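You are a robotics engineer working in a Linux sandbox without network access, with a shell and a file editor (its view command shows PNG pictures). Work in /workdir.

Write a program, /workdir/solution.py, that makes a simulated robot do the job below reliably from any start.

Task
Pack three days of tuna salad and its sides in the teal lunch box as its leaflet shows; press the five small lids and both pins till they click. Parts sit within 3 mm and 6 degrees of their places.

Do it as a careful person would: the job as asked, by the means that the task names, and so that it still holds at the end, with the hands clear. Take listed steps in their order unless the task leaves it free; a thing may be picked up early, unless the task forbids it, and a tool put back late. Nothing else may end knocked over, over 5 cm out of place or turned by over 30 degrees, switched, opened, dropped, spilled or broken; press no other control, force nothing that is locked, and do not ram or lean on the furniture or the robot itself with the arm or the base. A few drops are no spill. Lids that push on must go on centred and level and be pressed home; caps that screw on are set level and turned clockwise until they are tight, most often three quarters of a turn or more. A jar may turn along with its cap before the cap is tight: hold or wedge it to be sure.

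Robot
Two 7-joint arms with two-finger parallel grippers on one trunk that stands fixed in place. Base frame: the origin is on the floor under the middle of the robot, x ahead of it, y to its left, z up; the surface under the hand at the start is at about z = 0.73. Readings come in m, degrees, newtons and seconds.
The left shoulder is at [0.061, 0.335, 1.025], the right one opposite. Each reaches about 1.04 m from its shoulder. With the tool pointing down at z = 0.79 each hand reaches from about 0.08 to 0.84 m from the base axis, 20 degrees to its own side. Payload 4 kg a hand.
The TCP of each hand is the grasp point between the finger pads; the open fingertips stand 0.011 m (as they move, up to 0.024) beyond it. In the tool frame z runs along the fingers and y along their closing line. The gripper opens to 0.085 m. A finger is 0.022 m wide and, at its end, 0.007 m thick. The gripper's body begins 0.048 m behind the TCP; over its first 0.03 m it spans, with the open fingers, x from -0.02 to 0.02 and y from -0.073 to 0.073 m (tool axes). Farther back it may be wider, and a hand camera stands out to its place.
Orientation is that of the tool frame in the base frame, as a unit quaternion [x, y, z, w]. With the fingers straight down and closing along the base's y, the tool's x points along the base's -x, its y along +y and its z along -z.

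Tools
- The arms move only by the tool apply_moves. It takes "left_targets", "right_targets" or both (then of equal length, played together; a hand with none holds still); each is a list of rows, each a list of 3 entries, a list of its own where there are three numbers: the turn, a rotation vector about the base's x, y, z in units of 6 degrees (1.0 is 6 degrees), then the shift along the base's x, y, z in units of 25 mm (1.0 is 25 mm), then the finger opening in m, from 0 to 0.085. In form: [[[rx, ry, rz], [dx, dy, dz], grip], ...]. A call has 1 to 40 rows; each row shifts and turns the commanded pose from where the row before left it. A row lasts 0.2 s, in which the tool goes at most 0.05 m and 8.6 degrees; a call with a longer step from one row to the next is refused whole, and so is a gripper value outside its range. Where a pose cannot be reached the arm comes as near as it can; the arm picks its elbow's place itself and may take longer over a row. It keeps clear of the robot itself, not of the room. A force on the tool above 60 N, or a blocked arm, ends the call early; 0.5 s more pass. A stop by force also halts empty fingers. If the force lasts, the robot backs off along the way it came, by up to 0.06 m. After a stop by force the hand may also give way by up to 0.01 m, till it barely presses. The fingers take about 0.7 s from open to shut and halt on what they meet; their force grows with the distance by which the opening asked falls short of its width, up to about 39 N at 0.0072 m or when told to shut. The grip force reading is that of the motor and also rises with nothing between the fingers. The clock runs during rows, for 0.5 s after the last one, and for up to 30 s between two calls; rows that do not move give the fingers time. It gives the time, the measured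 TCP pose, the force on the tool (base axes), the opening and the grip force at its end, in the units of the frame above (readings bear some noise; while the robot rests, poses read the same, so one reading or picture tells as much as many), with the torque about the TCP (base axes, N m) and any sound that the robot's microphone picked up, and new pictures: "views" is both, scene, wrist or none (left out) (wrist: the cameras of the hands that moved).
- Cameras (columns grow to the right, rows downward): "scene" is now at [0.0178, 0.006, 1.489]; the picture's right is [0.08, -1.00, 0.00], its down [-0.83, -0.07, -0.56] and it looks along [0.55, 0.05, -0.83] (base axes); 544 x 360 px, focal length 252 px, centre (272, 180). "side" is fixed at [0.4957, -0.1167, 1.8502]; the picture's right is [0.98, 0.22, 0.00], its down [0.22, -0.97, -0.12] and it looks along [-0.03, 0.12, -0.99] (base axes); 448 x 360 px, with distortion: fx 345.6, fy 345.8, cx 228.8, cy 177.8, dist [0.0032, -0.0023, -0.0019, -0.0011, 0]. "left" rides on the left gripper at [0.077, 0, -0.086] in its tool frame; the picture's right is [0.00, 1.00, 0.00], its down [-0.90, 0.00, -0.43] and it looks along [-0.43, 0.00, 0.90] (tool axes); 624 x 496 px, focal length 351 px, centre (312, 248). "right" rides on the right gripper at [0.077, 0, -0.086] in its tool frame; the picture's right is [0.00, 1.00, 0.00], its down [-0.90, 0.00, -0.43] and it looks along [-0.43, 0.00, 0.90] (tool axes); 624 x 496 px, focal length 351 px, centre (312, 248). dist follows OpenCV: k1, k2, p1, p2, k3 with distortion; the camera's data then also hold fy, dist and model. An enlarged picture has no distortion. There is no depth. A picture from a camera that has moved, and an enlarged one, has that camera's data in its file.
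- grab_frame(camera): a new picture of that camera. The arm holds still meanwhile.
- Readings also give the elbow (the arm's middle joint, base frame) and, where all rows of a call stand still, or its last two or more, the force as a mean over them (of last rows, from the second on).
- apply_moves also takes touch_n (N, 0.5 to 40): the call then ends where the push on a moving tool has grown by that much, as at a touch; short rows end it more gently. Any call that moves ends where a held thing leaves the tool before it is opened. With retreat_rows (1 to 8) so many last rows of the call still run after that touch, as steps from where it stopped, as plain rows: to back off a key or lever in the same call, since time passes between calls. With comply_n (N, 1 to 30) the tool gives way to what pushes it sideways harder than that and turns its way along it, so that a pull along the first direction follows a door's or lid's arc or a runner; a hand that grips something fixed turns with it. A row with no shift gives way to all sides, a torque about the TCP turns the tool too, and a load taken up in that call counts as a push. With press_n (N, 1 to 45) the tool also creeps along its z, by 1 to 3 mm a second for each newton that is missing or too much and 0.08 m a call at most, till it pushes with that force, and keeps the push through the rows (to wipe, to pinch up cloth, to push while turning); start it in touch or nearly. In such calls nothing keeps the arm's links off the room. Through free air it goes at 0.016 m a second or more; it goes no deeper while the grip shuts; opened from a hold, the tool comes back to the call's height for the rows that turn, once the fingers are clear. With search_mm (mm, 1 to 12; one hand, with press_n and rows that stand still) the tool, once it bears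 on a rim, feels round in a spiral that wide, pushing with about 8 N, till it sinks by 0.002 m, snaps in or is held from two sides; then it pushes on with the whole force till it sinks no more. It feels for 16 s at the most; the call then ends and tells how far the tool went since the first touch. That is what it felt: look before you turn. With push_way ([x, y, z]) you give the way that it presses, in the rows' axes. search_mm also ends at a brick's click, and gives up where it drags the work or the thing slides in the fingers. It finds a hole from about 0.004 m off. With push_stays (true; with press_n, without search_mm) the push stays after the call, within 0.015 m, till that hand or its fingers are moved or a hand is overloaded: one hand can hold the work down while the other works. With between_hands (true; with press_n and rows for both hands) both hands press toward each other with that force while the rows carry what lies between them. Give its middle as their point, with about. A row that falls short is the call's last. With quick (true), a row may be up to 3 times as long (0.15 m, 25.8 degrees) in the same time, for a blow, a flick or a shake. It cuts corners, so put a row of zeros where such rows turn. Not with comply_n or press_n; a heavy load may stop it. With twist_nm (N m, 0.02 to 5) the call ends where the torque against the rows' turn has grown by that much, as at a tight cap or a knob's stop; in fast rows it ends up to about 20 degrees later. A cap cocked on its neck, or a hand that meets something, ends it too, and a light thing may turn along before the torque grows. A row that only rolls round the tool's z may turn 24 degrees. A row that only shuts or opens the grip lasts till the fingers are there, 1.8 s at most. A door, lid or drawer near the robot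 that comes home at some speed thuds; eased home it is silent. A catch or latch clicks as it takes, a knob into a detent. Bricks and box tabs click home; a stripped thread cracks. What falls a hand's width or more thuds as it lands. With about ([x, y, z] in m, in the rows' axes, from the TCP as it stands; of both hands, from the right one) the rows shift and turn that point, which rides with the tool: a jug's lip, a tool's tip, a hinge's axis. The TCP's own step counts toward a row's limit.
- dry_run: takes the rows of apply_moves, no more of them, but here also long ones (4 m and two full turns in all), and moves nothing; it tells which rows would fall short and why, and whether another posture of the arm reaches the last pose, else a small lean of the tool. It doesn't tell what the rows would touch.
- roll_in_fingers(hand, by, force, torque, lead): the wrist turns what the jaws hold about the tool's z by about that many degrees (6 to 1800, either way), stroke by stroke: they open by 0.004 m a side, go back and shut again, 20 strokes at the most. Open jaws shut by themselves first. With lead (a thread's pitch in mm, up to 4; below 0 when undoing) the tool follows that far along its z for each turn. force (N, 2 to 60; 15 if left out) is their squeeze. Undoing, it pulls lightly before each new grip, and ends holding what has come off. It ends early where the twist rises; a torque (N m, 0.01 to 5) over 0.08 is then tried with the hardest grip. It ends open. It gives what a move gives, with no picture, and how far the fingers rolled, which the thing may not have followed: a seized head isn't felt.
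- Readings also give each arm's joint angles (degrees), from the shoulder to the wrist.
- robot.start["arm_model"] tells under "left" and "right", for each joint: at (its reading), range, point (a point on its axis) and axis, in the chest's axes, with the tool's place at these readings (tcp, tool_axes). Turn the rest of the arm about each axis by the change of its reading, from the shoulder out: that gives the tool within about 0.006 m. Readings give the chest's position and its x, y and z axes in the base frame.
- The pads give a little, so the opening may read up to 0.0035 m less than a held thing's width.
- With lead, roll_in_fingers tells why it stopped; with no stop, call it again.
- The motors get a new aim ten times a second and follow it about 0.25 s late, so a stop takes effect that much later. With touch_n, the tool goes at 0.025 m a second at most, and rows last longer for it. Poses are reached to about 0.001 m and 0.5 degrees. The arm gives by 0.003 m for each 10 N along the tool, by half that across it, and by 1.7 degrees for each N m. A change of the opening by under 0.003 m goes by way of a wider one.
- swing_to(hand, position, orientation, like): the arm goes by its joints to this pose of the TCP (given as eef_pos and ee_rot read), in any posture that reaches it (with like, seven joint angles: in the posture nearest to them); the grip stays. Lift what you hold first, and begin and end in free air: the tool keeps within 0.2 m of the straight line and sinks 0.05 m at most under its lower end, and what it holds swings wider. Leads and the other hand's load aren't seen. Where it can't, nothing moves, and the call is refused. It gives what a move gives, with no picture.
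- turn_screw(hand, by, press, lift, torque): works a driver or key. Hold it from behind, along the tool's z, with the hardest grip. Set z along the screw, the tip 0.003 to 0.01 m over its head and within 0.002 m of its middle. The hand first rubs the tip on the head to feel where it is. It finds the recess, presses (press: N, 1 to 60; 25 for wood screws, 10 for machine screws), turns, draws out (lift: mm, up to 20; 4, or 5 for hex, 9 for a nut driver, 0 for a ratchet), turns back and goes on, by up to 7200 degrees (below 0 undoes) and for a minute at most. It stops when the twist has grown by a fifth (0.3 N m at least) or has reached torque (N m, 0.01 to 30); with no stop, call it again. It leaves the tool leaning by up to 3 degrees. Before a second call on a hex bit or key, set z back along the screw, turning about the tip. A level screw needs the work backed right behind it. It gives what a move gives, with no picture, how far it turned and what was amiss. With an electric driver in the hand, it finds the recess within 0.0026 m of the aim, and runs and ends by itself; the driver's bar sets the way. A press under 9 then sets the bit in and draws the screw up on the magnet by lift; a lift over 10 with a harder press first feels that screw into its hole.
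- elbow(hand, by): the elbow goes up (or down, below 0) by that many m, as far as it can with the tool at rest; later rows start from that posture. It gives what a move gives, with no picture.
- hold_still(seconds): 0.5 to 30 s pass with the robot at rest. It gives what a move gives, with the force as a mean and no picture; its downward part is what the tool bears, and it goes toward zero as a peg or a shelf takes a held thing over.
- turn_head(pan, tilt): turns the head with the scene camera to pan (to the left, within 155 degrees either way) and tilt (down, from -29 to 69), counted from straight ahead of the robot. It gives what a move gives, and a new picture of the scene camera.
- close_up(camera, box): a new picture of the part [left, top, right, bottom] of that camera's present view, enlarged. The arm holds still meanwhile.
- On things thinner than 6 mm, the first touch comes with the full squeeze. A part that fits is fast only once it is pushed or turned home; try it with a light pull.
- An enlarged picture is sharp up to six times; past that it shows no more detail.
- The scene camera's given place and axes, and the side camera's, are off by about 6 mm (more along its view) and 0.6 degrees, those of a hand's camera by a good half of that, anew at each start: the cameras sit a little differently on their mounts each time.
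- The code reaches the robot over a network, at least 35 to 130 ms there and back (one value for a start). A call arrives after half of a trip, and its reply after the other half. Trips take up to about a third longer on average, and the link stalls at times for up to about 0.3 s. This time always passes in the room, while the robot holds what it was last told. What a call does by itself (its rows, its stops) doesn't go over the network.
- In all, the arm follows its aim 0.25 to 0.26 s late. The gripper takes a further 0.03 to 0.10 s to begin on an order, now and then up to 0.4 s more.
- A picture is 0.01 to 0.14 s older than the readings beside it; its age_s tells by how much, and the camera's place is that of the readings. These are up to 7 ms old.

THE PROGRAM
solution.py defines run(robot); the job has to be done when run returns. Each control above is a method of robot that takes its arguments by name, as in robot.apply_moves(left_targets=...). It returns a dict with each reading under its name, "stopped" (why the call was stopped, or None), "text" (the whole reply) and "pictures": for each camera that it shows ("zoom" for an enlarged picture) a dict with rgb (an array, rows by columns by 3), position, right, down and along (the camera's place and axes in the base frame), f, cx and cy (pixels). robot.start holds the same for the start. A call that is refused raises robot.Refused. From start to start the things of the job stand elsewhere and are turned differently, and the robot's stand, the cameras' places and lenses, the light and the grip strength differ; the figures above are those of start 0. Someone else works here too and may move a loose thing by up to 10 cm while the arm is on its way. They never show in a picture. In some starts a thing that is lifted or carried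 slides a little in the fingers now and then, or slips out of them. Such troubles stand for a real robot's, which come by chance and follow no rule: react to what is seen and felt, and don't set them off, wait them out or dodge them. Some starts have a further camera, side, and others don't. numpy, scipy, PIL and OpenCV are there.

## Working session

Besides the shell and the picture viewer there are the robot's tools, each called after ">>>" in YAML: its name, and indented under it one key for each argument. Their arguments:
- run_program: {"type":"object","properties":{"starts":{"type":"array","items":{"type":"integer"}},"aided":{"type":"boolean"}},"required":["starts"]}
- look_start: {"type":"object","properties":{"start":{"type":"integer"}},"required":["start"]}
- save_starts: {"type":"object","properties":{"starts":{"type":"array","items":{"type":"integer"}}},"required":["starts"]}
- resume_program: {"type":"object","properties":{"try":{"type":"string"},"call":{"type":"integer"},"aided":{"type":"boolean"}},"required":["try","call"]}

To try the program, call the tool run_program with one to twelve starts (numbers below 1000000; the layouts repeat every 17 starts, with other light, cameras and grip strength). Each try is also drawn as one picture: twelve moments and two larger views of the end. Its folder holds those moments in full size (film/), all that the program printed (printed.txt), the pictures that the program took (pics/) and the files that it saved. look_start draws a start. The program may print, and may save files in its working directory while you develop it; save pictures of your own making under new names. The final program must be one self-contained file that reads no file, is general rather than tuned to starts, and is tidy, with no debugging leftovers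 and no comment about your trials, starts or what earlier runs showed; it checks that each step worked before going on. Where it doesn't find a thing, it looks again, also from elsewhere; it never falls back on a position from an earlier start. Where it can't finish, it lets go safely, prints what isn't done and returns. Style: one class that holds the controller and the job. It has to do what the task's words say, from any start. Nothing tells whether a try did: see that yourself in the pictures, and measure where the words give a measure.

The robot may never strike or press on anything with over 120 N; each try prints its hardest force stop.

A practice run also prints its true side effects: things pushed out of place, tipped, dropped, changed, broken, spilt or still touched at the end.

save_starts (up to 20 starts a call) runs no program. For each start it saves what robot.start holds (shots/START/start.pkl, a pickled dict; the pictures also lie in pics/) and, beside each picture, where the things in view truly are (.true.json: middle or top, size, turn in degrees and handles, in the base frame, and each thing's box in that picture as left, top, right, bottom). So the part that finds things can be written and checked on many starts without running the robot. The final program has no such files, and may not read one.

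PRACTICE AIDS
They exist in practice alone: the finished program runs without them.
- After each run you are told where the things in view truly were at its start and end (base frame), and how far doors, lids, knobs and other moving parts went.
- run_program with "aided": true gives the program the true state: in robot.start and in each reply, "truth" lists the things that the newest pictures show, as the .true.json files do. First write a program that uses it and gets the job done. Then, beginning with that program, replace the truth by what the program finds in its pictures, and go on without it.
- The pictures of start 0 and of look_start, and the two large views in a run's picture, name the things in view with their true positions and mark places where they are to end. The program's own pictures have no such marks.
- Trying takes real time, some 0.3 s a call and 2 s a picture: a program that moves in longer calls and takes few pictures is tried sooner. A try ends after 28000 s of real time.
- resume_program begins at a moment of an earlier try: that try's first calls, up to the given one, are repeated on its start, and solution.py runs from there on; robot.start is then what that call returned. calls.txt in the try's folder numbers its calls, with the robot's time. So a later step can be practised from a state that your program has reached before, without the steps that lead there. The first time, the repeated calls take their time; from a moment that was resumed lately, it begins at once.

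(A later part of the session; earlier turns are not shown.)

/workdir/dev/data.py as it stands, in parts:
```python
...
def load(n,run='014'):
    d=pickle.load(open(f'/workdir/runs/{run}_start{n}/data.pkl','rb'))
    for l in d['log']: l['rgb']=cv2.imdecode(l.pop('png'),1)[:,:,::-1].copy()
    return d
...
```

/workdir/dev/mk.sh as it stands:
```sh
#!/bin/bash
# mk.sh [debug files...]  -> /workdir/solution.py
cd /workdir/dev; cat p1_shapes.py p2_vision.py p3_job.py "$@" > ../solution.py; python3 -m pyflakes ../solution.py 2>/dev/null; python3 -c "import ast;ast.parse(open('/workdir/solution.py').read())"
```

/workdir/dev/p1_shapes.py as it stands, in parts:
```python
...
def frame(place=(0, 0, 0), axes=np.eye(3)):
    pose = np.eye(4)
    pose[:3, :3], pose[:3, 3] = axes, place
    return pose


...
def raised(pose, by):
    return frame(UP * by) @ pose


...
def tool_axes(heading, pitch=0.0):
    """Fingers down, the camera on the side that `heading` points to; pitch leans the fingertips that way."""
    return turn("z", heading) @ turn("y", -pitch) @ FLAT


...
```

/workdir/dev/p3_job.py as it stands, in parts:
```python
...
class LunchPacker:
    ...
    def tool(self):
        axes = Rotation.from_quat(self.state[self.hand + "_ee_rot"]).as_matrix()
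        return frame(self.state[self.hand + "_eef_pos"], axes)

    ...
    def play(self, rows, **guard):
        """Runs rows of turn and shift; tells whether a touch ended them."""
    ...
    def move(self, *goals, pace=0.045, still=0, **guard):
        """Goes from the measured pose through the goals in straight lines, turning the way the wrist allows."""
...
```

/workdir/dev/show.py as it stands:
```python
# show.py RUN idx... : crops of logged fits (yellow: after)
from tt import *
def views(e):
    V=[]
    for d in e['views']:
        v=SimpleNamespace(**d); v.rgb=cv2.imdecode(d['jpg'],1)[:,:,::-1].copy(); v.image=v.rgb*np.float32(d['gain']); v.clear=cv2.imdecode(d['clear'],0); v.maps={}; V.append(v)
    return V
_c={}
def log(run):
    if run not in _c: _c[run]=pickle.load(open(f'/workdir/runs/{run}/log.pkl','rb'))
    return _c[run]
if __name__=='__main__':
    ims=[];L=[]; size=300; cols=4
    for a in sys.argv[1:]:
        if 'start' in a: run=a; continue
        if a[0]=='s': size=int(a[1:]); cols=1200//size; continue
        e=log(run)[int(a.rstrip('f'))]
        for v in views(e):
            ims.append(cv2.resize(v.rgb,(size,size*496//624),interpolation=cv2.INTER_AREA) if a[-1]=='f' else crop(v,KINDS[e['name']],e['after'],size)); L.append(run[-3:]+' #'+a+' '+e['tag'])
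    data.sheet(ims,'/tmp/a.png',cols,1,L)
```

```bash
cd /workdir/dev; cat > x_servo.py <<'EOF'

import pickle
class Exp(LunchPacker):
    def e(s, goal):
        t = s.tool(); return np.r_[(t - goal)[:3, 3] * 1000, Rotation.from_matrix(t[:3, :3] @ goal[:3, :3].T).as_rotvec(degrees=True)]
    def run(s):
        rng = np.random.default_rng(int(abs(s.state['left_eef_pos'][0]) * 1e4)); R = []
        s.hand = 'right'; s.move(frame((0.35, -0.55, 1.0), tool_axes(-30))); s.hand = 'left'
        for k in range(24):
            H = frame((rng.uniform(.48, .6), rng.uniform(.05, .3), 0.955), tool_axes(rng.choice([-90, -50, 50, 90]), 0))
            far = frame((rng.uniform(.35, .55), rng.uniform(-.05, .4), 0.97), tool_axes(rng.uniform(-90, 90), 0))
            s.move(far, raised(H, 0.015), H, still=2)
            mode = k % 4; E = [s.e(H)]; W = []
            for d in (0.010, 0.020, 0.028, 0.035):
                G = raised(H, -d); last = raised(H, -[0, .010, .020, .028][len(E) - 1])
                if mode == 0: s.play([[[0, 0, 0], [0, 0, (G - last)[2, 3] / .025]]], touch_n=4)
                elif mode == 1: s.move(G, touch_n=4)
                elif mode == 2: s.move(G, touch_n=4, still=2)
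                else:
                    e = E[-1]; s.play([[(-e[3:] / 12).tolist(), [-e[0] / 50, -e[1] / 50, (G[2, 3] - s.tool()[2, 3]) / .025]]], touch_n=4)
                E.append(s.e(G))
                if d in (0.010, 0.035):
                    s.state.update(s.robot.hold_still(seconds=0.6)); W.append(s.e(G))
            R.append((mode, np.array(E), np.array(W)))
        pickle.dump(R, open('servo.pkl', 'wb'))
        out = open('trace.txt', 'w')
        def show(tag): print(tag, np.round(s.tool()[:3, 3], 3), s.state['left_joint angles'], s.state['time'], file=out)
        good = frame((0.35, 0.55, 1.0), tool_axes(30))
        s.move(good); show('park'); like = s.state['left_joint angles']
        print(s.robot.dry_run(left_targets=[[[0, 0, 0], [4, 0, 0], .085]] * 6), file=out)
        print(s.robot.dry_run(left_targets=[[[0, 0, 0], [4, 0, 0], .085]] * 2), file=out)
        for how in ('swing', 'back'):
            s.move(frame((0.55, 0.45, 1.06), tool_axes(30))); show('mid')
            s.move(frame((0.80, 0.45, 1.1), tool_axes(30))); show('far'); print(s.state['text'][:900], file=out)
            if how == 'swing':
                try:
                    s.state.update(s.robot.swing_to(hand='left', position=good[:3, 3].tolist(), orientation=Rotation.from_matrix(good[:3, :3]).as_quat().tolist(), like=like)); show('swung'); print(s.state['text'][:600], file=out)
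                except s.robot.Refused as r: print('refused', r, file=out)
                s.heading['left'] = 30
            else:
                s.move(frame((0.55, 0.45, 1.06), tool_axes(30))); show('back')
                try: s.state.update(s.robot.elbow(hand='left', by=0.05)); show('elbow')
                except s.robot.Refused as r: print('refused', r, file=out)
                s.move(good); show('back2')
        out.close()
def run(robot): Exp(robot).run()
EOF
./mk.sh x_servo.py
```

```text
(no output)
```

>>> run_program:
  starts: [1,2,4]

```text
start 1: the program ran to its end; ended at 348 s after 182 calls; force stops 0; side effects: none; picture: runs/017_start1/film.png
truly, at the start (base frame, m): teal lunch box middle [0.552, 0.195, 0.771], turned -90.0 degrees; ice pack middle [0.438, 0.22, 0.764], turned -90.0 degrees; tuna salad tub middle [0.536, -0.271, 0.75], turned 12.0 degrees; tuna salad tub middle [0.686, -0.066, 0.756], turned 2.0 degrees; tuna salad tub middle [0.507, -0.158, 0.762], turned -83.0 degrees; green upper tier middle [0.574, 0.47, 0.765], turned -90.0 degrees; tier divider middle [0.34, 0.225, 0.765], turned 0.0 degrees; tier divider middle [0.38, 0.225, 0.765], turned 0.0 degrees; mayonnaise pot middle [0.431, -0.133, 0.759], turned 138.0 degrees; mustard pot middle [0.317, -0.231, 0.747], turned -8.0 degrees; diced celery pot middle [0.682, -0.155, 0.747], turned -60.0 degrees; diced onion pot middle [0.42, -0.049, 0.759], turned 141.0 degrees; cracker stack middle [0.382, 0.095, 0.761], turned -90.0 degrees; lunch box lid middle [0.402, 0.47, 0.758], turned -90.0 degrees; salad tub lid middle [0.419, -0.292, 0.735], turned 90.0 degrees; salad tub lid middle [0.573, 0.002, 0.747], turned 103.0 degrees
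truly, at the end (base frame, m): teal lunch box middle [0.552, 0.195, 0.771], turned -90.0 degrees; ice pack middle [0.438, 0.22, 0.764], turned -90.0 degrees; tuna salad tub middle [0.536, -0.271, 0.75], turned 12.0 degrees; tuna salad tub middle [0.686, -0.066, 0.756], turned 2.0 degrees; tuna salad tub middle [0.507, -0.158, 0.762], turned -83.0 degrees; green upper tier middle [0.574, 0.47, 0.765], turned -90.0 degrees; tier divider middle [0.34, 0.225, 0.765], turned 0.0 degrees; tier divider middle [0.38, 0.225, 0.765], turned 0.0 degrees; mayonnaise pot middle [0.431, -0.133, 0.759], turned 138.0 degrees; mustard pot middle [0.317, -0.231, 0.747], turned -8.0 degrees; diced celery pot middle [0.682, -0.155, 0.747], turned -60.0 degrees; diced onion pot middle [0.42, -0.049, 0.759], turned 141.0 degrees; cracker stack middle [0.382, 0.095, 0.761], turned -90.0 degrees; lunch box lid middle [0.402, 0.47, 0.758], turned -90.0 degrees; salad tub lid middle [0.419, -0.292, 0.735], turned 90.0 degrees; salad tub lid middle [0.573, 0.002, 0.747], turned 103.0 degrees

start 2: the program ran to its end; ended at 317 s after 182 calls; force stops 0; side effects: none; picture: runs/017_start2/film.png
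truly, at the start (base frame, m): teal lunch box middle [0.602, 0.095, 0.771], turned -90.0 degrees; ice pack middle [0.488, 0.12, 0.764], turned -90.0 degrees; tuna salad tub middle [0.628, -0.087, 0.762], turned -102.0 degrees; tuna salad tub middle [0.652, -0.178, 0.762], turned -90.0 degrees; tuna salad tub middle [0.652, -0.266, 0.762], turned -90.0 degrees; green upper tier middle [0.633, 0.434, 0.765], turned 91.0 degrees; tier divider middle [0.39, 0.125, 0.765], turned 0.0 degrees; tier divider middle [0.43, 0.125, 0.765], turned 0.0 degrees; mayonnaise pot middle [0.593, -0.378, 0.747], turned 56.0 degrees; mustard pot middle [0.473, -0.094, 0.759], turned -116.0 degrees; diced celery pot middle [0.491, -0.364, 0.747], turned 172.0 degrees; diced onion pot middle [0.729, -0.324, 0.747], turned 87.0 degrees; cracker stack middle [0.461, 0.24, 0.761], turned -70.0 degrees; lunch box lid middle [0.454, 0.428, 0.758], turned -96.0 degrees; salad tub lid middle [0.732, -0.241, 0.742], turned -111.0 degrees; salad tub lid middle [0.56, -0.178, 0.747], turned -90.0 degrees
truly, at the end (base frame, m): teal lunch box middle [0.602, 0.095, 0.771], turned -90.0 degrees; ice pack middle [0.488, 0.12, 0.764], turned -90.0 degrees; tuna salad tub middle [0.628, -0.087, 0.762], turned -102.0 degrees; tuna salad tub middle [0.652, -0.178, 0.762], turned -90.0 degrees; tuna salad tub middle [0.652, -0.266, 0.762], turned -90.0 degrees; green upper tier middle [0.633, 0.434, 0.765], turned 91.0 degrees; tier divider middle [0.39, 0.125, 0.765], turned 0.0 degrees; tier divider middle [0.43, 0.125, 0.765], turned 0.0 degrees; mayonnaise pot middle [0.593, -0.378, 0.747], turned 56.0 degrees; mustard pot middle [0.473, -0.094, 0.759], turned -116.0 degrees; diced celery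 pot middle [0.491, -0.364, 0.747], turned 172.0 degrees; diced onion pot middle [0.729, -0.324, 0.747], turned 87.0 degrees; cracker stack middle [0.461, 0.24, 0.761], turned -70.0 degrees; lunch box lid middle [0.454, 0.428, 0.758], turned -96.0 degrees; salad tub lid middle [0.732, -0.241, 0.742], turned -111.0 degrees; salad tub lid middle [0.56, -0.178, 0.747], turned -90.0 degrees

start 4: the program ran to its end; ended at 347 s after 185 calls; force stops 0; side effects: none; picture: runs/017_start4/film.png
truly, at the start (base frame, m): teal lunch box middle [0.652, 0.095, 0.771], turned -90.0 degrees; ice pack middle [0.538, 0.12, 0.764], turned -90.0 degrees; tuna salad tub middle [0.792, -0.233, 0.75], turned -109.0 degrees; tuna salad tub middle [0.699, -0.148, 0.762], turned 31.0 degrees; tuna salad tub middle [0.592, -0.379, 0.75], turned 117.0 degrees; green upper tier middle [0.669, 0.459, 0.765], turned 92.0 degrees; tier divider middle [0.44, 0.125, 0.765], turned 0.0 degrees; tier divider middle [0.48, 0.125, 0.765], turned 0.0 degrees; mayonnaise pot middle [0.675, -0.077, 0.759], turned -78.0 degrees; mustard pot middle [0.748, -0.359, 0.747], turned -6.0 degrees; diced celery pot middle [0.467, -0.334, 0.747], turned 147.0 degrees; diced onion pot middle [0.68, -0.251, 0.759], turned -27.0 degrees; cracker stack middle [0.482, -0.005, 0.761], turned -90.0 degrees; lunch box lid middle [0.48, 0.415, 0.758], turned -78.0 degrees; salad tub lid middle [0.581, -0.084, 0.747], turned -29.0 degrees; salad tub lid middle [0.61, -0.178, 0.747], turned -90.0 degrees
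truly, at the end (base frame, m): teal lunch box middle [0.652, 0.095, 0.771], turned -90.0 degrees; ice pack middle [0.538, 0.12, 0.764], turned -90.0 degrees; tuna salad tub middle [0.792, -0.233, 0.75], turned -109.0 degrees; tuna salad tub middle [0.699, -0.148, 0.762], turned 31.0 degrees; tuna salad tub middle [0.592, -0.379, 0.75], turned 117.0 degrees; green upper tier middle [0.669, 0.459, 0.765], turned 92.0 degrees; tier divider middle [0.44, 0.125, 0.765], turned 0.0 degrees; tier divider middle [0.48, 0.125, 0.765], turned 0.0 degrees; mayonnaise pot middle [0.675, -0.077, 0.759], turned -78.0 degrees; mustard pot middle [0.748, -0.359, 0.747], turned -6.0 degrees; diced celery pot middle [0.467, -0.334, 0.747], turned 147.0 degrees; diced onion pot middle [0.68, -0.251, 0.759], turned -27.0 degrees; cracker stack middle [0.482, -0.005, 0.761], turned -90.0 degrees; lunch box lid middle [0.48, 0.415, 0.758], turned -78.0 degrees; salad tub lid middle [0.581, -0.084, 0.747], turned -29.0 degrees; salad tub lid middle [0.61, -0.178, 0.747], turned -90.0 degrees
```

```bash
cd /workdir; cat > /tmp/s.py <<'EOF'
import pickle,numpy as np
np.set_printoptions(suppress=True,linewidth=170,precision=2)
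R=sum((pickle.load(open(f'runs/017_start{n}/servo.pkl','rb')) for n in (1,2,4)),[])
for m in range(4):
    E=np.array([r[1] for r in R if r[0]==m]); W=np.array([r[2] for r in R if r[0]==m])
    print('mode',m,len(E))
    print(' lateral rms',np.sqrt((E[:,:,:2]**2).sum(2).mean(0)),'max',np.linalg.norm(E[:,:,:2],axis=2).max(0))
    print(' z mean',E[:,:,2].mean(0),'sd',E[:,:,2].std(0))
    print(' tilt rms',np.sqrt((E[:,:,3:5]**2).sum(2).mean(0)),'yaw',np.sqrt((E[:,:,5]**2).mean(0)))
    print(' after wait diff mean',(W-E[:,[1,4]]).mean(0)[:,:3].ravel(),'sd',(W-E[:,[1,4]]).std(0)[:,:3].ravel())
    print(' step diff sd lateral', np.sqrt((np.diff(E[:,:,:2],axis=1)**2).sum(2).mean(0)))
for r in R[:8]: print(r[0]); print(r[1])
EOF
python3 /tmp/s.py; cat runs/017_start1/trace.txt | cut -c1-700
```

```text
mode 0 18
 lateral rms [1.75 1.7  1.35 1.43 1.68] max [3.08 2.79 2.37 2.59 3.3 ]
 z mean [ 0.32 -0.29 -0.44 -0.36 -0.47] sd [1.17 1.07 1.08 0.94 0.77]
 tilt rms [0.29 0.3  0.3  0.29 0.29] yaw [0.21 0.22 0.2  0.21 0.21]
 after wait diff mean [ 0.06 -0.02  0.33  0.03 -0.02  0.21] sd [0.15 0.15 0.22 0.15 0.1  0.23]
 step diff sd lateral [1.03 1.14 0.9  0.87]
mode 1 18
 lateral rms [1.77 0.97 1.03 0.93 0.78] max [4.38 1.73 2.14 1.71 1.42]
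 z mean [ 0.04 -0.09 -0.35 -0.01 -0.01] sd [0.99 0.61 0.72 0.65 0.63]
 tilt rms [0.24 0.2  0.3  0.29 0.29] yaw [0.17 0.18 0.18 0.16 0.2 ]
 after wait diff mean [-0.04 -0.04  0.16  0.01 -0.06  0.21] sd [0.14 0.1  0.29 0.12 0.15 0.23]
 step diff sd lateral [2.27 1.61 1.68 1.29]
mode 2 18
 lateral rms [1.78 1.07 0.97 0.96 0.76] max [3.   1.51 2.17 1.56 1.14]
 z mean [-0.29 -0.02 -0.07 -0.07  0.31] sd [1.14 0.65 0.57 0.5  0.9 ]
 tilt rms [0.27 0.23 0.3  0.25 0.26] yaw [0.25 0.18 0.17 0.25 0.15]
 after wait diff mean [ 0.02 -0.02  0.13  0.02 -0.01  0.1 ] sd [0.05 0.06 0.07 0.05 0.07 0.08]
 step diff sd lateral [2.23 1.56 1.34 1.34]
mode 3 18
 lateral rms [2.32 1.16 0.84 0.85 0.79] max [3.34 2.   1.18 1.4  1.31]
 z mean [ 0.26 -0.34 -0.26  0.19  0.04] sd [1.21 0.65 0.74 0.66 0.73]
 tilt rms [0.28 0.25 0.21 0.2  0.22] yaw [0.21 0.17 0.14 0.18 0.2 ]
 after wait diff mean [ 0.03  0.07  0.31  0.09 -0.    0.22] sd [0.08 0.12 0.19 0.19 0.15 0.33]
 step diff sd lateral [2.06 1.23 1.06 1.09]
0
[[-0.61 -0.37  0.5  -0.08 -0.08 -0.  ]
 [ 0.59  0.23 -0.7  -0.16 -0.   -0.  ]
 [ 0.29 -1.07 -0.2  -0.16 -0.   -0.  ]
 [ 1.19 -0.47  0.   -0.16 -0.   -0.  ]
 [ 1.09  0.13 -0.4  -0.08 -0.08  0.08]]
1
[[-2.12 -0.17  2.4  -0.05  0.1   0.05]
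 [ 0.08  0.33 -1.5  -0.2   0.16  0.05]
 [ 0.08  0.13  0.4  -0.2   0.16  0.05]
 [ 0.48  0.33  0.8   0.35 -0.21 -0.31]
 [-0.22  0.33 -0.5   0.25 -0.26  0.05]]
2
[[ 0.61 -1.46  1.   -0.32  0.16 -0.16]
 [-0.39  1.14 -1.6  -0.16 -0.32  0.4 ]
 [-0.89  0.14  0.7   0.16  0.32 -0.08]
 [ 0.61  0.14 -0.1   0.    0.   -0.08]
 [ 0.51  0.14 -1.3   0.    0.   -0.08]]
3
[[-2.59 -2.11  1.3  -0.08 -0.08  0.  ]
 [-0.29  0.79 -0.7  -0.08 -0.08  0.  ]
 [ 0.91  0.39  0.4  -0.08 -0.24  0.  ]
 [ 0.61  0.39 -0.3  -0.08 -0.08  0.  ]
 [-0.19  0.29 -0.7  -0.08 -0.08  0.  ]]
0
[[ 0.42 -1.18  1.1   0.24  0.24  0.  ]
 [ 0.02 -1.38 -0.1   0.24  0.24  0.  ]
 [-0.18 -1.18  0.1   0.24  0.24  0.  ]
 [ 0.62 -0.48 -0.1   0.24  0.24  0.  ]
 [ 0.02 -1.58 -0.5   0.24  0.24  0.  ]]
1
[[-0.04  1.29 -1.6   0.21  0.35  0.16]
 [-0.54 -0.71  0.4  -0.16 -0.2   0.16]
 [-0.54 -0.71  0.9  -0.16 -0.2  -0.31]
 [ 1.66 -0.41 -0.8   0.21  0.35  0.16]
 [-0.74  0.19  0.3  -0.21 -0.35  0.16]]
2
[[-1.19 -1.14  1.3  -0.08  0.24 -0.32]
 [ 0.51 -0.14 -0.1  -0.08  0.08  0.16]
 [-0.39 -0.14  0.2  -0.08  0.08  0.16]
 [-0.79 -0.84 -0.2   0.24 -0.08 -0.16]
 [ 0.01  0.56  0.9   0.24 -0.08 -0.16]]
3
[[ 2.64  2.04 -1.5  -0.25  0.26  0.31]
 [ 0.64  1.24 -1.   -0.2   0.16 -0.2 ]
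 [ 0.74  0.34 -0.4  -0.2   0.16 -0.2 ]
 [ 1.14  0.14  1.7   0.15 -0.06  0.31]
 [ 0.64 -1.06 -1.4   0.15 -0.06  0.16]]
park [0.352 0.55  0.999] [-62.6, 13.4, -30.9, 102.5, 7.3, 66.3, -0.5] 325.0
{'stopped': None, 'text': 'left hand would fall short: row 4, 5, 6 (row 4: joint 4 at its end (1 is at the shoulder); short by 0.049 m and 0.0 degrees; no clear posture reaches the last pose from here)', 'left hand would fall short': 'row 4, 5, 6 (row 4: joint 4 at its end (1 is at the shoulder); short by 0.049 m and 0.0 degrees; no clear posture reaches the last pose from here)', 'pictures': {}}
{'stopped': None, 'text': 'every row is in reach', 'every row is in reach': '', 'pictures': {}}
mid [0.545 0.451 1.061] [-32.0, 29.9, -32.3, 68.4, 15.7, 86.1, -28.0] 327.9
far [0.686 0.449 1.081] [-11.6, 58.8, -24.0, 4.3, 23.2, 117.2, -20.5] 331.0
time: 331.0
left_eef_pos: [0.6858, 0.4488, 1.0812]
left_ee_rot: [0.966, 0.26, 0.0, -0.002]
left_force: [0.9, -0.3, 0.1]
left_torque: [-0.04, 0.0, 0.0]
left_width: 0.0852
left_finger_force: 0.1
left_joint angles: [-11.6, 58.8, -24.0, 4.3, 23.2, 117.2, -20.5]
left_elbow: [0.4112, 0.4062, 1.2469]
left hand out of reach, approached as far as the arm can: row 4 (row 4: joint 6 at its end (1 is at the shoulder); short by 0.031 m and 0.0 degrees)
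right_eef_pos: [0.35, -0.5513, 1.0014]
right_ee_rot: [0.966, -0.26, 0.0, 0.002]
right_force: [-0.9, -0.1, -0.1]
right_torque: [-0.02, 0.03, -0.01]
right_width: 0.0852
right_finger_force: 0.0
right_joint angles: [-58.0, 12.2, -24.9, 102.8, 5.7, 66.2, 1.2]
right_elbow: [0.0988, -0.4073, 1.4374]
left joints allow a turn about the tool's z of: [190.0, -150.0]
chest position: [-0.0001, 0.0001, 1.025]
chest axes: [[1.0, 0.0, 0.0], [0.0, 1.0, 0.0], [0.0, 0.0,
swung [0.35 0.55 1.  ] [-60.4, 12.4, -28.0, 103.1, 6.4, 65.8, 0.5] 336.2
time: 336.2
left_eef_pos: [0.3498, 0.5497, 1.0002]
left_ee_rot: [0.966, 0.257, 0.001, -0.001]
left_force: [1.0, -0.6, -0.6]
left_torque: [-0.03, -0.02, 0.03]
left_width: 0.0852
left_finger_force: 0.0
left_joint angles: [-60.4, 12.4, -28.0, 103.1, 6.4, 65.8, 0.5]
left_elbow: [0.0975, 0.4085, 1.4372]
right_eef_pos: [0.35, -0.5512, 1.0014]
right_ee_rot: [0.966, -0.26, 0.0, 0.002]
right_force: [0.4, -0.3, 0.0]
right_torque: [0.01, 0.03, 0.01]
right_width: 0.0852
right_finger_force: 0.1
right_joint angles: [-58.0, 12.2, -24.8, 102.7, 5.7, 66.2, 1.2]
right_elbow: [0.0988, -0.4073, 1.4374]
chest posi
mid [0.55  0.452 1.063] [-30.5, 30.4, -30.3, 66.6, 14.8, 86.9, -27.1] 338.8
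far [0.686 0.45  1.081] [-11.6, 59.2, -22.4, 3.5, 21.7, 117.6, -19.9] 341.9
time: 341.9
left_eef_pos: [0.686, 0.4505, 1.0807]
left_ee_rot: [0.966, 0.259, 0.0, 0.0]
left_force: [-0.3, -0.2, -0.1]
left_torque: [0.05, 0.0, -0.01]
left_width: 0.0852
left_finger_force: 0.0
left_joint angles: [-11.6, 59.2, -22.4, 3.5, 21.7, 117.6, -19.9]
left_elbow: [0.413, 0.4097, 1.2458]
left hand out of reach, approached as far as the arm can: row 4 (row 4: joint 6 at its end (1 is at the shoulder); short by 0.031 m and 0.0 degrees)
right_eef_pos: [0.35, -0.5513, 1.0014]
right_ee_rot: [0.966, -0.26, 0.0, 0.002]
right_force: [-0.4, -0.8, 0.1]
right_torque: [0.01, -0.02, 0.0]
right_width: 0.0852
right_finger_force: 0.2
right_joint angles: [-57.9, 12.2, -24.8, 102.8, 5.7, 66.2, 1.2]
right_elbow: [0.0988, -0.4073, 1.4374]
left joints allow a turn about the tool's z of: [190.0, -150.0]
chest position: [-0.0001, 0.0001, 1.025]
chest axes: [[1.0, 0.0, 0.0], [0.0, 1.0, 0.0], [0.0, 0.0, 1.0
back [0.551 0.451 1.059] [-30.6, 30.4, -30.3, 67.3, 14.8, 85.9, -27.2] 344.7
elbow [0.552 0.451 1.059] [-25.0, 28.9, -19.6, 67.5, 9.3, 85.1, -23.1] 346.0
back2 [0.349 0.548 0.997] [-49.5, 11.1, -14.4, 104.1, 2.9, 65.1, 4.1] 347.8
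```

```bash
cd /workdir
python3 - <<'EOF'
import re,glob,numpy as np
for f in sorted(glob.glob('runs/016_start*/printed.txt')):
    print(f)
    for l in open(f):
        m=re.search(r'hold (.*) sure (\S+) d (\[.*?\]) rot (\[.*?\])',l)
        if m and (np.linalg.norm(eval(m[3]))>2.0 or np.linalg.norm(eval(m[4]))>3 or float(m[2])<0.55): print(l.rstrip()[:150])
EOF
```

```text
runs/016_start17/printed.txt
runs/016_start18/printed.txt
   #11 hold tub sure 0.68 d [-2.2, 0.1, 0.5] rot [0.1, 2.5, -0.0] err [-0.9, -0.0, -0.7]
   #52 hold red lid sure 0.88 d [-0.0, 0.1, -2.1] rot [0.4, 1.7, -0.0]
   #57 hold red lid sure 0.38 d [1.7, -0.0, 0.4] rot [0.3, 0.7, 0.0]
   #60 hold red lid sure 0.36 d [-1.5, -0.1, -1.0] rot [0.1, 0.6, -0.0]
   #63 hold red lid sure 0.41 d [0.1, 0.0, -0.6] rot [-0.1, -0.3, 0.0]
   #66 hold red lid sure 0.38 d [-0.2, 0.1, 0.1] rot [-0.0, -0.4, 0.0]
   #69 hold red lid sure 0.40 d [1.1, -0.1, -1.1] rot [0.1, 0.3, -0.0]
   #72 hold red lid sure 0.39 d [-0.8, -0.1, 1.0] rot [0.2, 4.1, -0.0]
   #75 hold red lid sure 0.41 d [0.3, 0.0, 0.8] rot [0.2, 0.9, 0.0]
   #78 hold red lid sure 0.40 d [-7.3, 0.4, -6.2] rot [1.7, 28.2, 0.1]
   #137 hold pin sure 0.54 d [0.4, -0.1, 0.3] rot [-0.0, -1.6, 0.0]
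   #147 hold pin sure 0.42 d [-1.9, 0.1, 6.2] rot [0.2, -4.2, -0.1]
   #151 hold pin sure 0.38 d [0.3, -0.1, 0.1] rot [1.6, 0.1, 0.1]
   #153 hold pin sure 0.42 d [1.6, 0.1, 1.0] rot [-0.4, 1.6, -0.0]
   #155 hold pin sure 0.32 d [-3.2, -0.0, 5.4] rot [-0.4, -27.4, -0.1]
   #160 hold pin sure 0.64 d [1.6, -0.0, 1.3] rot [-0.6, -1.7, -0.1]
   #164 hold pin sure 0.66 d [-1.7, -0.1, -1.5] rot [0.5, -3.1, 0.0]
   #166 hold pin sure 0.48 d [-3.0, 0.5, 5.6] rot [-2.2, 4.2, -0.4]
   #170 hold pin sure 0.49 d [-0.4, 0.0, 0.3] rot [0.3, -0.3, 0.1]
   #174 hold pin sure 0.53 d [-0.0, -0.2, -0.5] rot [1.1, -0.3, 0.2]
   #176 hold pin sure 0.54 d [-0.3, 0.4, -0.1] rot [-2.6, 0.9, -0.4]
   #178 hold pin sure 0.54 d [-1.0, 0.1, -1.1] rot [-0.3, 1.2, -0.0]
   #183 hold pin sure 0.50 d [1.0, 0.0, 1.2] rot [-0.0, -2.3, -0.0]
   #185 hold pin sure 0.55 d [1.5, 0.0, 1.4] rot [-0.2, -4.2, -0.0]
   #187 hold pin sure 0.51 d [1.1, -0.1, 0.1] rot [-0.6, -3.8, 0.0]
   #189 hold pin sure 0.40 d [-5.7, -0.1, 2.1] rot [0.7, 9.3, 0.2]
   #191 hold pin sure 0.52 d [-0.1, 0.0, 0.4] rot [0.1, -3.7, 0.0]
   #193 hold pin sure 0.59 d [-1.6, 0.1, -1.7] rot [0.0, 3.8, -0.0]
   #204 hold pin sure 0.49 d [-2.5, 0.1, -1.8] rot [0.0, 0.0, 0.0]
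   #206 hold pin sure 0.53 d [-1.0, 0.1, -0.5] rot [-0.1, 1.3, -0.0]
   #208 hold pin sure 0.46 d [-0.7, -0.0, -0.6] rot [0.3, 0.7, 0.0]
   #210 hold pin sure 0.49 d [-0.4, 0.0, -0.0] rot [-0.2, 0.7, -0.0]
   #212 hold pin sure 0.48 d [-1.1, 0.0, -0.9] rot [0.2, 0.9, 0.0]
   #214 hold pin sure 0.34 d [1.2, -0.4, 7.4] rot [4.7, -18.0, 0.9]
   #216 hold pin sure 0.47 d [-3.5, 0.1, -3.2] rot [0.2, 15.4, -0.1]
   #218 hold pin sure 0.59 d [1.8, -0.2, 1.1] rot [2.0, -0.8, 0.4]
   #220 hold pin sure 0.54 d [-1.8, -0.2, -2.0] rot [-0.0, -0.5, 0.0]
   #222 hold pin sure 0.51 d [-0.6, -0.1, -1.0] rot [-0.1, -1.2, -0.0]
   #224 hold pin sure 0.48 d [0.9, -0.7, -0.9] rot [1.6, 3.4, 0.5]
   #225 hold pin sure 0.49 d [-3.0, -0.8, 3.8] rot [4.1, 1.8, 1.2]
   #227 hold pin sure 0.38 d [3.7, 0.4, 2.5] rot [-1.8, -6.9, -0.5]
   #229 hold pin sure 0.48 d [-0.3, 0.0, 6.5] rot [-0.6, -0.7, -0.1]
   #232 hold pin sure 0.39 d [0.7, -0.2, 1.0] rot [1.6, -0.4, 0.3]
   #235 hold pin sure 0.47 d [-3.2, 0.3, 4.9] rot [-1.8, -2.4, -0.4]
   #251 hold pin sure 0.54 d [-3.1, -0.1, -4.2] rot [2.1, 0.2, 0.4]
   #253 hold pin sure 0.32 d [-0.0, 0.0, 0.1] rot [-0.6, 1.7, -0.1]
   #255 hold pin sure 0.54 d [2.1, 0.0, 1.9] rot [-0.1, -0.0, -0.0]
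   #258 hold pin sure 0.26 d [-3.1, -0.1, -1.1] rot [-3.5, 2.6, -1.1]
runs/016_start19/printed.txt
runs/016_start21/printed.txt
runs/016_start22/printed.txt
   #3 hold ice pack sure 0.90 d [-0.3, 0.0, 2.1] rot [-0.2, 0.5, 0.0] err [0.1, 0.0, -2.3]
   #32 hold tub sure 0.52 d [6.3, 0.0, 4.2] rot [0.1, -26.9, -0.1] err [2.5, -6.6, -1.2]
   #40 hold tub sure 0.51 d [2.8, 0.1, 7.1] rot [-0.6, -15.0, 0.0] err [0.5, -6.0, -4.0]
   #47 hold tub sure 0.45 d [5.2, -0.2, 6.8] rot [1.3, -28.4, -0.1] err [-2.3, -5.8, -1.9]
   #48 hold tub sure 0.59 d [2.5, 0.0, -0.5] rot [-0.6, -5.3, -0.1] err [-2.6, 4.9, -3.2]
runs/016_start23/printed.txt
   #44 hold mayonnaise sure 0.81 d [-2.3, -0.1, 1.1] rot [-0.2, 2.5, 0.0] err [-0.5, -0.5, -0.9]
   #79 hold box lid sure 0.95 d [1.1, -0.0, 7.0] rot [0.1, -0.0, -0.0] err [0.2, -0.5, 0.5]
   #91 hold pin sure 0.76 d [-1.9, 0.1, 0.8] rot [0.0, 2.9, -0.0]
   #103 hold pin sure 0.47 d [2.3, -0.3, 4.3] rot [-0.6, -10.9, 0.1]
   #113 hold pin sure 0.38 d [2.9, 0.0, 6.3] rot [-0.0, -14.6, -0.0]
   #116 hold pin sure 0.46 d [0.3, 0.0, 1.7] rot [0.1, 1.1, 0.0]
   #118 hold pin sure 0.44 d [1.5, 0.0, 0.8] rot [0.6, 0.4, 0.0]
   #121 hold pin sure 0.25 d [0.8, 0.2, -1.7] rot [0.3, -26.5, 0.1]
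   #126 hold pin sure 0.51 d [0.5, -0.0, -0.4] rot [-1.2, -4.9, -0.4]
   #129 hold pin sure 0.49 d [-1.5, -0.1, -1.0] rot [0.5, 11.3, 0.1]
   #130 hold pin sure 0.63 d [0.4, 0.1, 0.7] rot [-1.3, -4.7, -0.2]
   #132 hold pin sure 0.58 d [1.4, -0.1, 0.5] rot [1.1, -7.4, 0.3]
   #134 hold pin sure 0.50 d [-0.8, -0.1, -1.6] rot [0.2, -17.4, 0.1]
   #136 hold pin sure 0.45 d [4.2, 0.1, 3.7] rot [-1.3, 12.0, -0.7]
   #139 hold pin sure 0.54 d [-0.1, -0.1, -0.6] rot [0.8, 1.2, 0.2]
   #147 hold pin sure 0.52 d [-0.4, 0.2, -3.8] rot [-0.4, 11.7, -0.0]
   #160 hold pin sure 0.60 d [1.5, 0.0, 0.9] rot [0.3, -4.8, 0.1]
   #169 hold pin sure 0.64 d [-0.3, -0.1, -0.5] rot [-0.0, -3.5, -0.0]
   #175 hold pin sure 0.53 d [-3.0, -0.1, 3.7] rot [-0.2, 7.3, -0.3]
   #177 hold pin sure 0.56 d [-1.6, -0.0, -2.1] rot [0.1, -2.7, 0.1]
   #183 hold pin sure 0.62 d [2.1, 0.0, 1.4] rot [-0.1, 1.5, -0.0]
   #184 hold pin sure 0.58 d [3.2, 0.1, 1.9] rot [0.2, 1.9, 0.1]
runs/016_start25/printed.txt
   #9 hold tub sure 0.51 d [0.5, -0.0, -0.1] rot [-0.0, -1.3, -0.0] err [-0.1, -0.2, 0.4]
runs/016_start27/printed.txt
   #11 hold tub sure 0.58 d [2.3, -0.0, 1.2] rot [0.3, 3.2, 0.0] err [-1.4, 2.9, -0.8]
   #13 hold tub sure 0.57 d [-2.3, -0.1, -2.7] rot [-0.6, 0.5, -0.1] err [0.1, 1.1, 1.0]
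   #23 hold tub sure 0.54 d [-3.7, 0.1, 1.3] rot [1.0, -2.2, 0.1] err [-0.6, 0.1, 0.7]
   #25 hold tub sure 0.61 d [3.9, -0.1, -2.3] rot [-0.7, -2.3, -0.0] err [1.8, 2.0, 9.5]
   #27 hold tub sure 0.61 d [-1.2, -0.1, -0.0] rot [-0.3, 4.4, -0.0] err [1.8, 1.3, 9.1]
   #31 hold tub sure 0.62 d [0.1, -0.1, -0.1] rot [-0.1, 3.8, 0.0] err [1.8, 1.8, 9.0]
   #33 hold tub sure 0.61 d [-2.1, 0.1, 0.4] rot [0.0, 3.6, 0.0] err [2.3, 2.4, 8.5]
```

```bash
cd /workdir; W=190 dev/lg runs/016_start27 | sed -n 1,90p
```

```text
#0 identify 275s box [0.502, 0.245, 0.742] t0; tier [0.524, 0.52, 0.742] t0; box lid [0.352, 0.52, 0.742] t0; ice pack [0.388, 0.27, 0.742] t0; crackers [0.332, 0.145, 0.742] t0; divider [0.
mapped 56.3 6963 (np.float64(0.73), np.float64(0.742))
STEP ice pack t=56 call 33
  plan ice pack right [0.388, 0.265, 0.791] h90 l20 -> [0.54, 0.24, 0.796] h90 l20 FINAL (0.0s) t=56
   #2 refit ice pack sure 0.90 d [0.2, -0.1, -0.3] tilt 1.2 err [0.3, 0.7, -0.2]
    settle True 4 [-1.2, 0.5, -0.8] 0.28
    width 0.0239 26.3
   #3 hold ice pack sure 0.90 d [0.1, -0.0, 1.3] rot [0.0, -0.2, 0.0] err [0.1, 0.8, -1.9]
   #4 refit box sure 0.91 d [-0.0, 0.2, -0.1] tilt 0.0 err [0.0, 0.2, -0.4]
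    settle True 4 [-0.0, 0.7, -0.6] 0.33
      call 48 row 9 (right hand): TOUCH F [1.1, 0.8, 0.7]
    lower True [-0.0, 0.6, -1.1] F [1.1, 0.8, 0.7] clicked False
   #5 refit ice pack sure 0.81 d [-0.0, -1.0, 0.4] tilt 1.3 err [0.2, 0.5, -0.9]
  done ice pack in box frame [38.2, 0.3, 4.3]
STEP tub t=111 call 51
  plan tub left [0.54, 0.068, 0.794] h-90 l0 -> [0.478, 0.308, 0.799] h-54 l0 FINAL (0.7s) t=111
   #6 refit tub sure 0.76 d [0.1, -0.1, 0.1] tilt 0.3 err [0.2, -0.3, 0.5]
    settle True 4 [-1.2, 0.1, -0.0] 0.40
    width 0.0539 26.9
   #7 hold tub sure 0.69 d [0.9, -0.0, 0.2] rot [0.3, -1.1, 0.0] err [0.7, 0.3, -0.4]
   #8 refit box sure 0.93 d [0.7, -0.4, 0.3] tilt 0.1 err [0.7, -0.2, -0.4]
    settle True 4 [-0.1, 0.3, -0.5] 0.37
      call 67 row 7 (left hand): TOUCH F [-0.6, 0.1, 0.4]
    lower True [0.0, 0.5, 0.3] F [-0.6, 0.1, 0.4] clicked False
   #9 refit tub sure 0.76 d [-0.1, -0.2, 0.0] tilt 0.6 err [-0.1, -0.3, 0.8]
  done tub in box frame [-23.7, 63.0, 5.3]
STEP tub t=144 call 70
  plan tub right [0.641, -0.021, 0.786] h1 l4 -> [0.482, 0.24, 0.798] h126 l20 FINAL (0.6s) t=144
   #10 refit tub sure 0.62 d [-0.9, -0.7, -0.5] tilt 16.8 err [-1.0, -0.2, -0.5]
    settle True 2 [0.3, -0.2, -0.0] 0.13
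    width 0.0537 26.5
   #11 hold tub sure 0.58 d [2.3, -0.0, 1.2] rot [0.3, 3.2, 0.0] err [-1.4, 2.9, -0.8]
   #12 refit box sure 0.90 d [0.0, 0.7, -0.0] tilt 0.1 err [0.6, 0.4, -0.4]
    settle True 4 [0.4, 0.4, 0.9] 0.21
      call 84 row 6 (right hand): TOUCH F [-1.1, -0.1, 0.1]
    lower False [-0.3, 0.2, 3.8] F [-1.1, -0.1, 0.1] clicked False
   #13 hold tub sure 0.57 d [-2.3, -0.1, -2.7] rot [-0.6, 0.5, -0.1] err [0.1, 1.1, 1.0]
   #14 refit box sure 0.90 d [-0.1, -0.1, 0.1] tilt 0.0 err [0.6, 0.4, -0.4]
    settle True 4 [-0.6, 0.5, -0.3] 0.29
      call 91 row 6 (right hand): TOUCH F [0.1, 0.5, 0.1]
    lower True [0.6, 0.0, 1.8] F [-2.5, -3.2, 11.6] clicked False
   #15 refit tub sure 0.60 d [-0.4, 3.9, -1.0] tilt 0.9 err [0.0, 4.8, 1.3]
   #16 refit tub sure 0.59 d [-0.4, 0.2, 0.1] tilt 0.8 err [-0.0, 4.8, 1.5]
  plan tub left [0.479, 0.249, 0.799] h46 l0 -> [0.479, 0.245, 0.799] h-45 l0 FINAL (0.6s) t=187
      call 97 [('right OOR', 'row 4 (row 4: joint 4 at its end (1 is at the shoulder); short by 0.012 m and 0.0 degrees)')]
   SHORT travel 792.6mm 156.7deg right [0.35, -0.55, 1.0] h-30 l0 strain 0.00 [45.3, 68.7, -26.4, 2.5, 9.6, 105.7, 75.2]
      call 98 row 10 (left hand): the force on the tool passed its limit at 66 N (the readings are from after the stop) (hand on the other arm); the comm | F [-0.4, 1.7, -0.5]
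      call 98 [('left OOR', 'row 10 (row 10: the arm would meet the other arm; short by 0.028 m and 0.0 degrees)')]
Trying again: row 10 (left hand): the force on the tool passed its limit at 66 N (the readings are from after the stop) (hand on the other arm); the commanded pose is now the measured one.
  plan tub left [0.479, 0.249, 0.799] h46 l0 -> [0.479, 0.245, 0.799] h-45 l0 FINAL (0.6s) t=192
      call 99 [('left OOR', 'row 4 (row 4: the arm would meet the other arm; short by 0.008 m and 0.0 degrees)')]
   SHORT travel 136.5mm 2.5deg left [0.479, 0.249, 0.834] h46 l0 strain 0.00 [142.7, -31.2, 113.4, 100.0, 30.8, 67.1, -84.0]
   #17 refit tub sure 0.73 d [0.3, -0.0, 0.2] tilt 1.4 err [0.0, 4.0, 1.6]
      call 101 [('left OOR', 'row 1 (row 1: the arm would meet the other arm; short by 0.04 m and 1.0 degrees)')]
      call 102 [('left OOR', 'row 1 (row 1: the arm would meet the other arm; short by 0.04 m and 1.0 degrees)')]
      call 103 [('left OOR', 'row 1 (row 1: the arm would meet the other arm; short by 0.039 m and 1.0 degrees)')]
      call 104 [('left OOR', 'row 1 (row 1: the arm would meet the other arm; short by 0.04 m and 1.0 degrees)')]
    settle False 4 [0.1, 8.7, 157.7] 2.57
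Trying again: the fingers didn't get hold of the tub.
  plan tub left [0.479, 0.248, 0.8] h-44 l0 -> [0.479, 0.245, 0.799] h-45 l0 FINAL (0.7s) t=199
      call 106 [('left OOR', 'row 14 (row 14: the arm would meet the other arm; short by 0.008 m and 0.0 degrees)')]
   SHORT travel 144.3mm 8.5deg left [0.479, 0.248, 0.835] h-44 l0 strain 0.00 [137.5, -51.0, 90.5, 93.7, 44.9, 82.8, -8.4]
   #18 refit tub sure 0.78 d [0.5, -4.4, 0.3] tilt 0.1 err [0.6, -0.3, 1.9]
   #19 refit tub sure 0.76 d [3.1, 1.7, -0.3] tilt 0.5 err [3.7, 1.7, 1.6]
   #20 refit tub sure 0.76 d [-0.1, -0.3, -0.0] tilt 0.7 err [3.7, 1.7, 1.6]
      call 110 [('left OOR', 'row 1 (row 1: the arm would meet the other arm; short by 0.04 m and 2.0 degrees)')]
      call 111 [('left OOR', 'row 1 (row 1: the arm would meet the other arm; short by 0.043 m and 2.0 degrees)')]
      call 112 [('left OOR', 'row 1 (row 1: the arm would meet the other arm; short by 0.041 m and 2.0 degrees)')]
      call 113 [('left OOR', 'row 1 (row 1: the arm would meet the other arm; short by 0.042 m and 2.0 degrees)')]
    settle False 4 [11.8, 10.0, 166.2] 8.42
Trying again: the fingers didn't get hold of the tub.
  plan tub right [0.481, 0.244, 0.799] h46 l10 -> [0.477, 0.243, 0.798] h45 l10 FINAL (0.7s) t=208
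   SHORT travel 19.7mm 8.8deg left [0.35, 0.55, 1.0] h30 l0 strain 0.00 [90.4, -34.5, 91.2, 107.1, 39.7, 82.2, -36.2]
   #21 refit tub sure 0.58 d [-1.4, 3.4, 1.0] tilt 1.4 err [2.7, 4.5, 2.6]
   #22 refit tub sure 0.59 d [0.5, -0.2, 0.2] tilt 1.2 err [2.5, 4.4, 2.8]
    settle True 4 [-0.0, 0.3, -0.5] 0.29
    width 0.0534 26.7
   #23 hold tub sure 0.54 d [-3.7, 0.1, 1.3] rot [1.0, -2.2, 0.1] err [-0.6, 0.1, 0.7]
   #24 refit box sure 0.91 d [-0.1, -0.4, -0.1] tilt 0.0 err [0.5, -0.0, -0.4]
    settle True 3 [-0.1, 0.6, -0.2] 0.15
      call 130 row 5 (right hand): TOUCH F [-0.1, -0.5, -0.7]
    lower False [-0.1, 0.4, 6.8] F [-0.1, -0.5, -0.7] clicked False
   #25 hold tub sure 0.61 d [3.9, -0.1, -2.3] rot [-0.7, -2.3, -0.0] err [1.8, 2.0, 9.5]
   #26 refit box sure 0.91 d [-0.2, 0.2, -0.0] tilt 0.0 err [0.3, 0.2, -0.4]
    settle True 4 [0.0, -0.4, 1.0] 0.36
      call 137 row 4 (right hand): TOUCH F [2.5, 1.2, 1.4]
    lower False [-0.3, -0.2, 11.2] F [2.5, 1.2, 1.4] clicked False
   #27 hold tub sure 0.61 d [-1.2, -0.1, -0.0] rot [-0.3, 4.4, -0.0] err [1.8, 1.3, 9.1]
   #28 refit box sure 0.91 d [0.1, -0.2, 0.3] tilt 0.0 err [0.3, -0.1, -0.4]
    settle True 2 [-0.3, -0.1, 0.4] 0.24
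```

```bash
cd /workdir/dev; python3 show.py 016_start27 s300 10 11 13 22 23 24 25 27 25f 016_start18 56 57 57f
```

```text
(no output)
```

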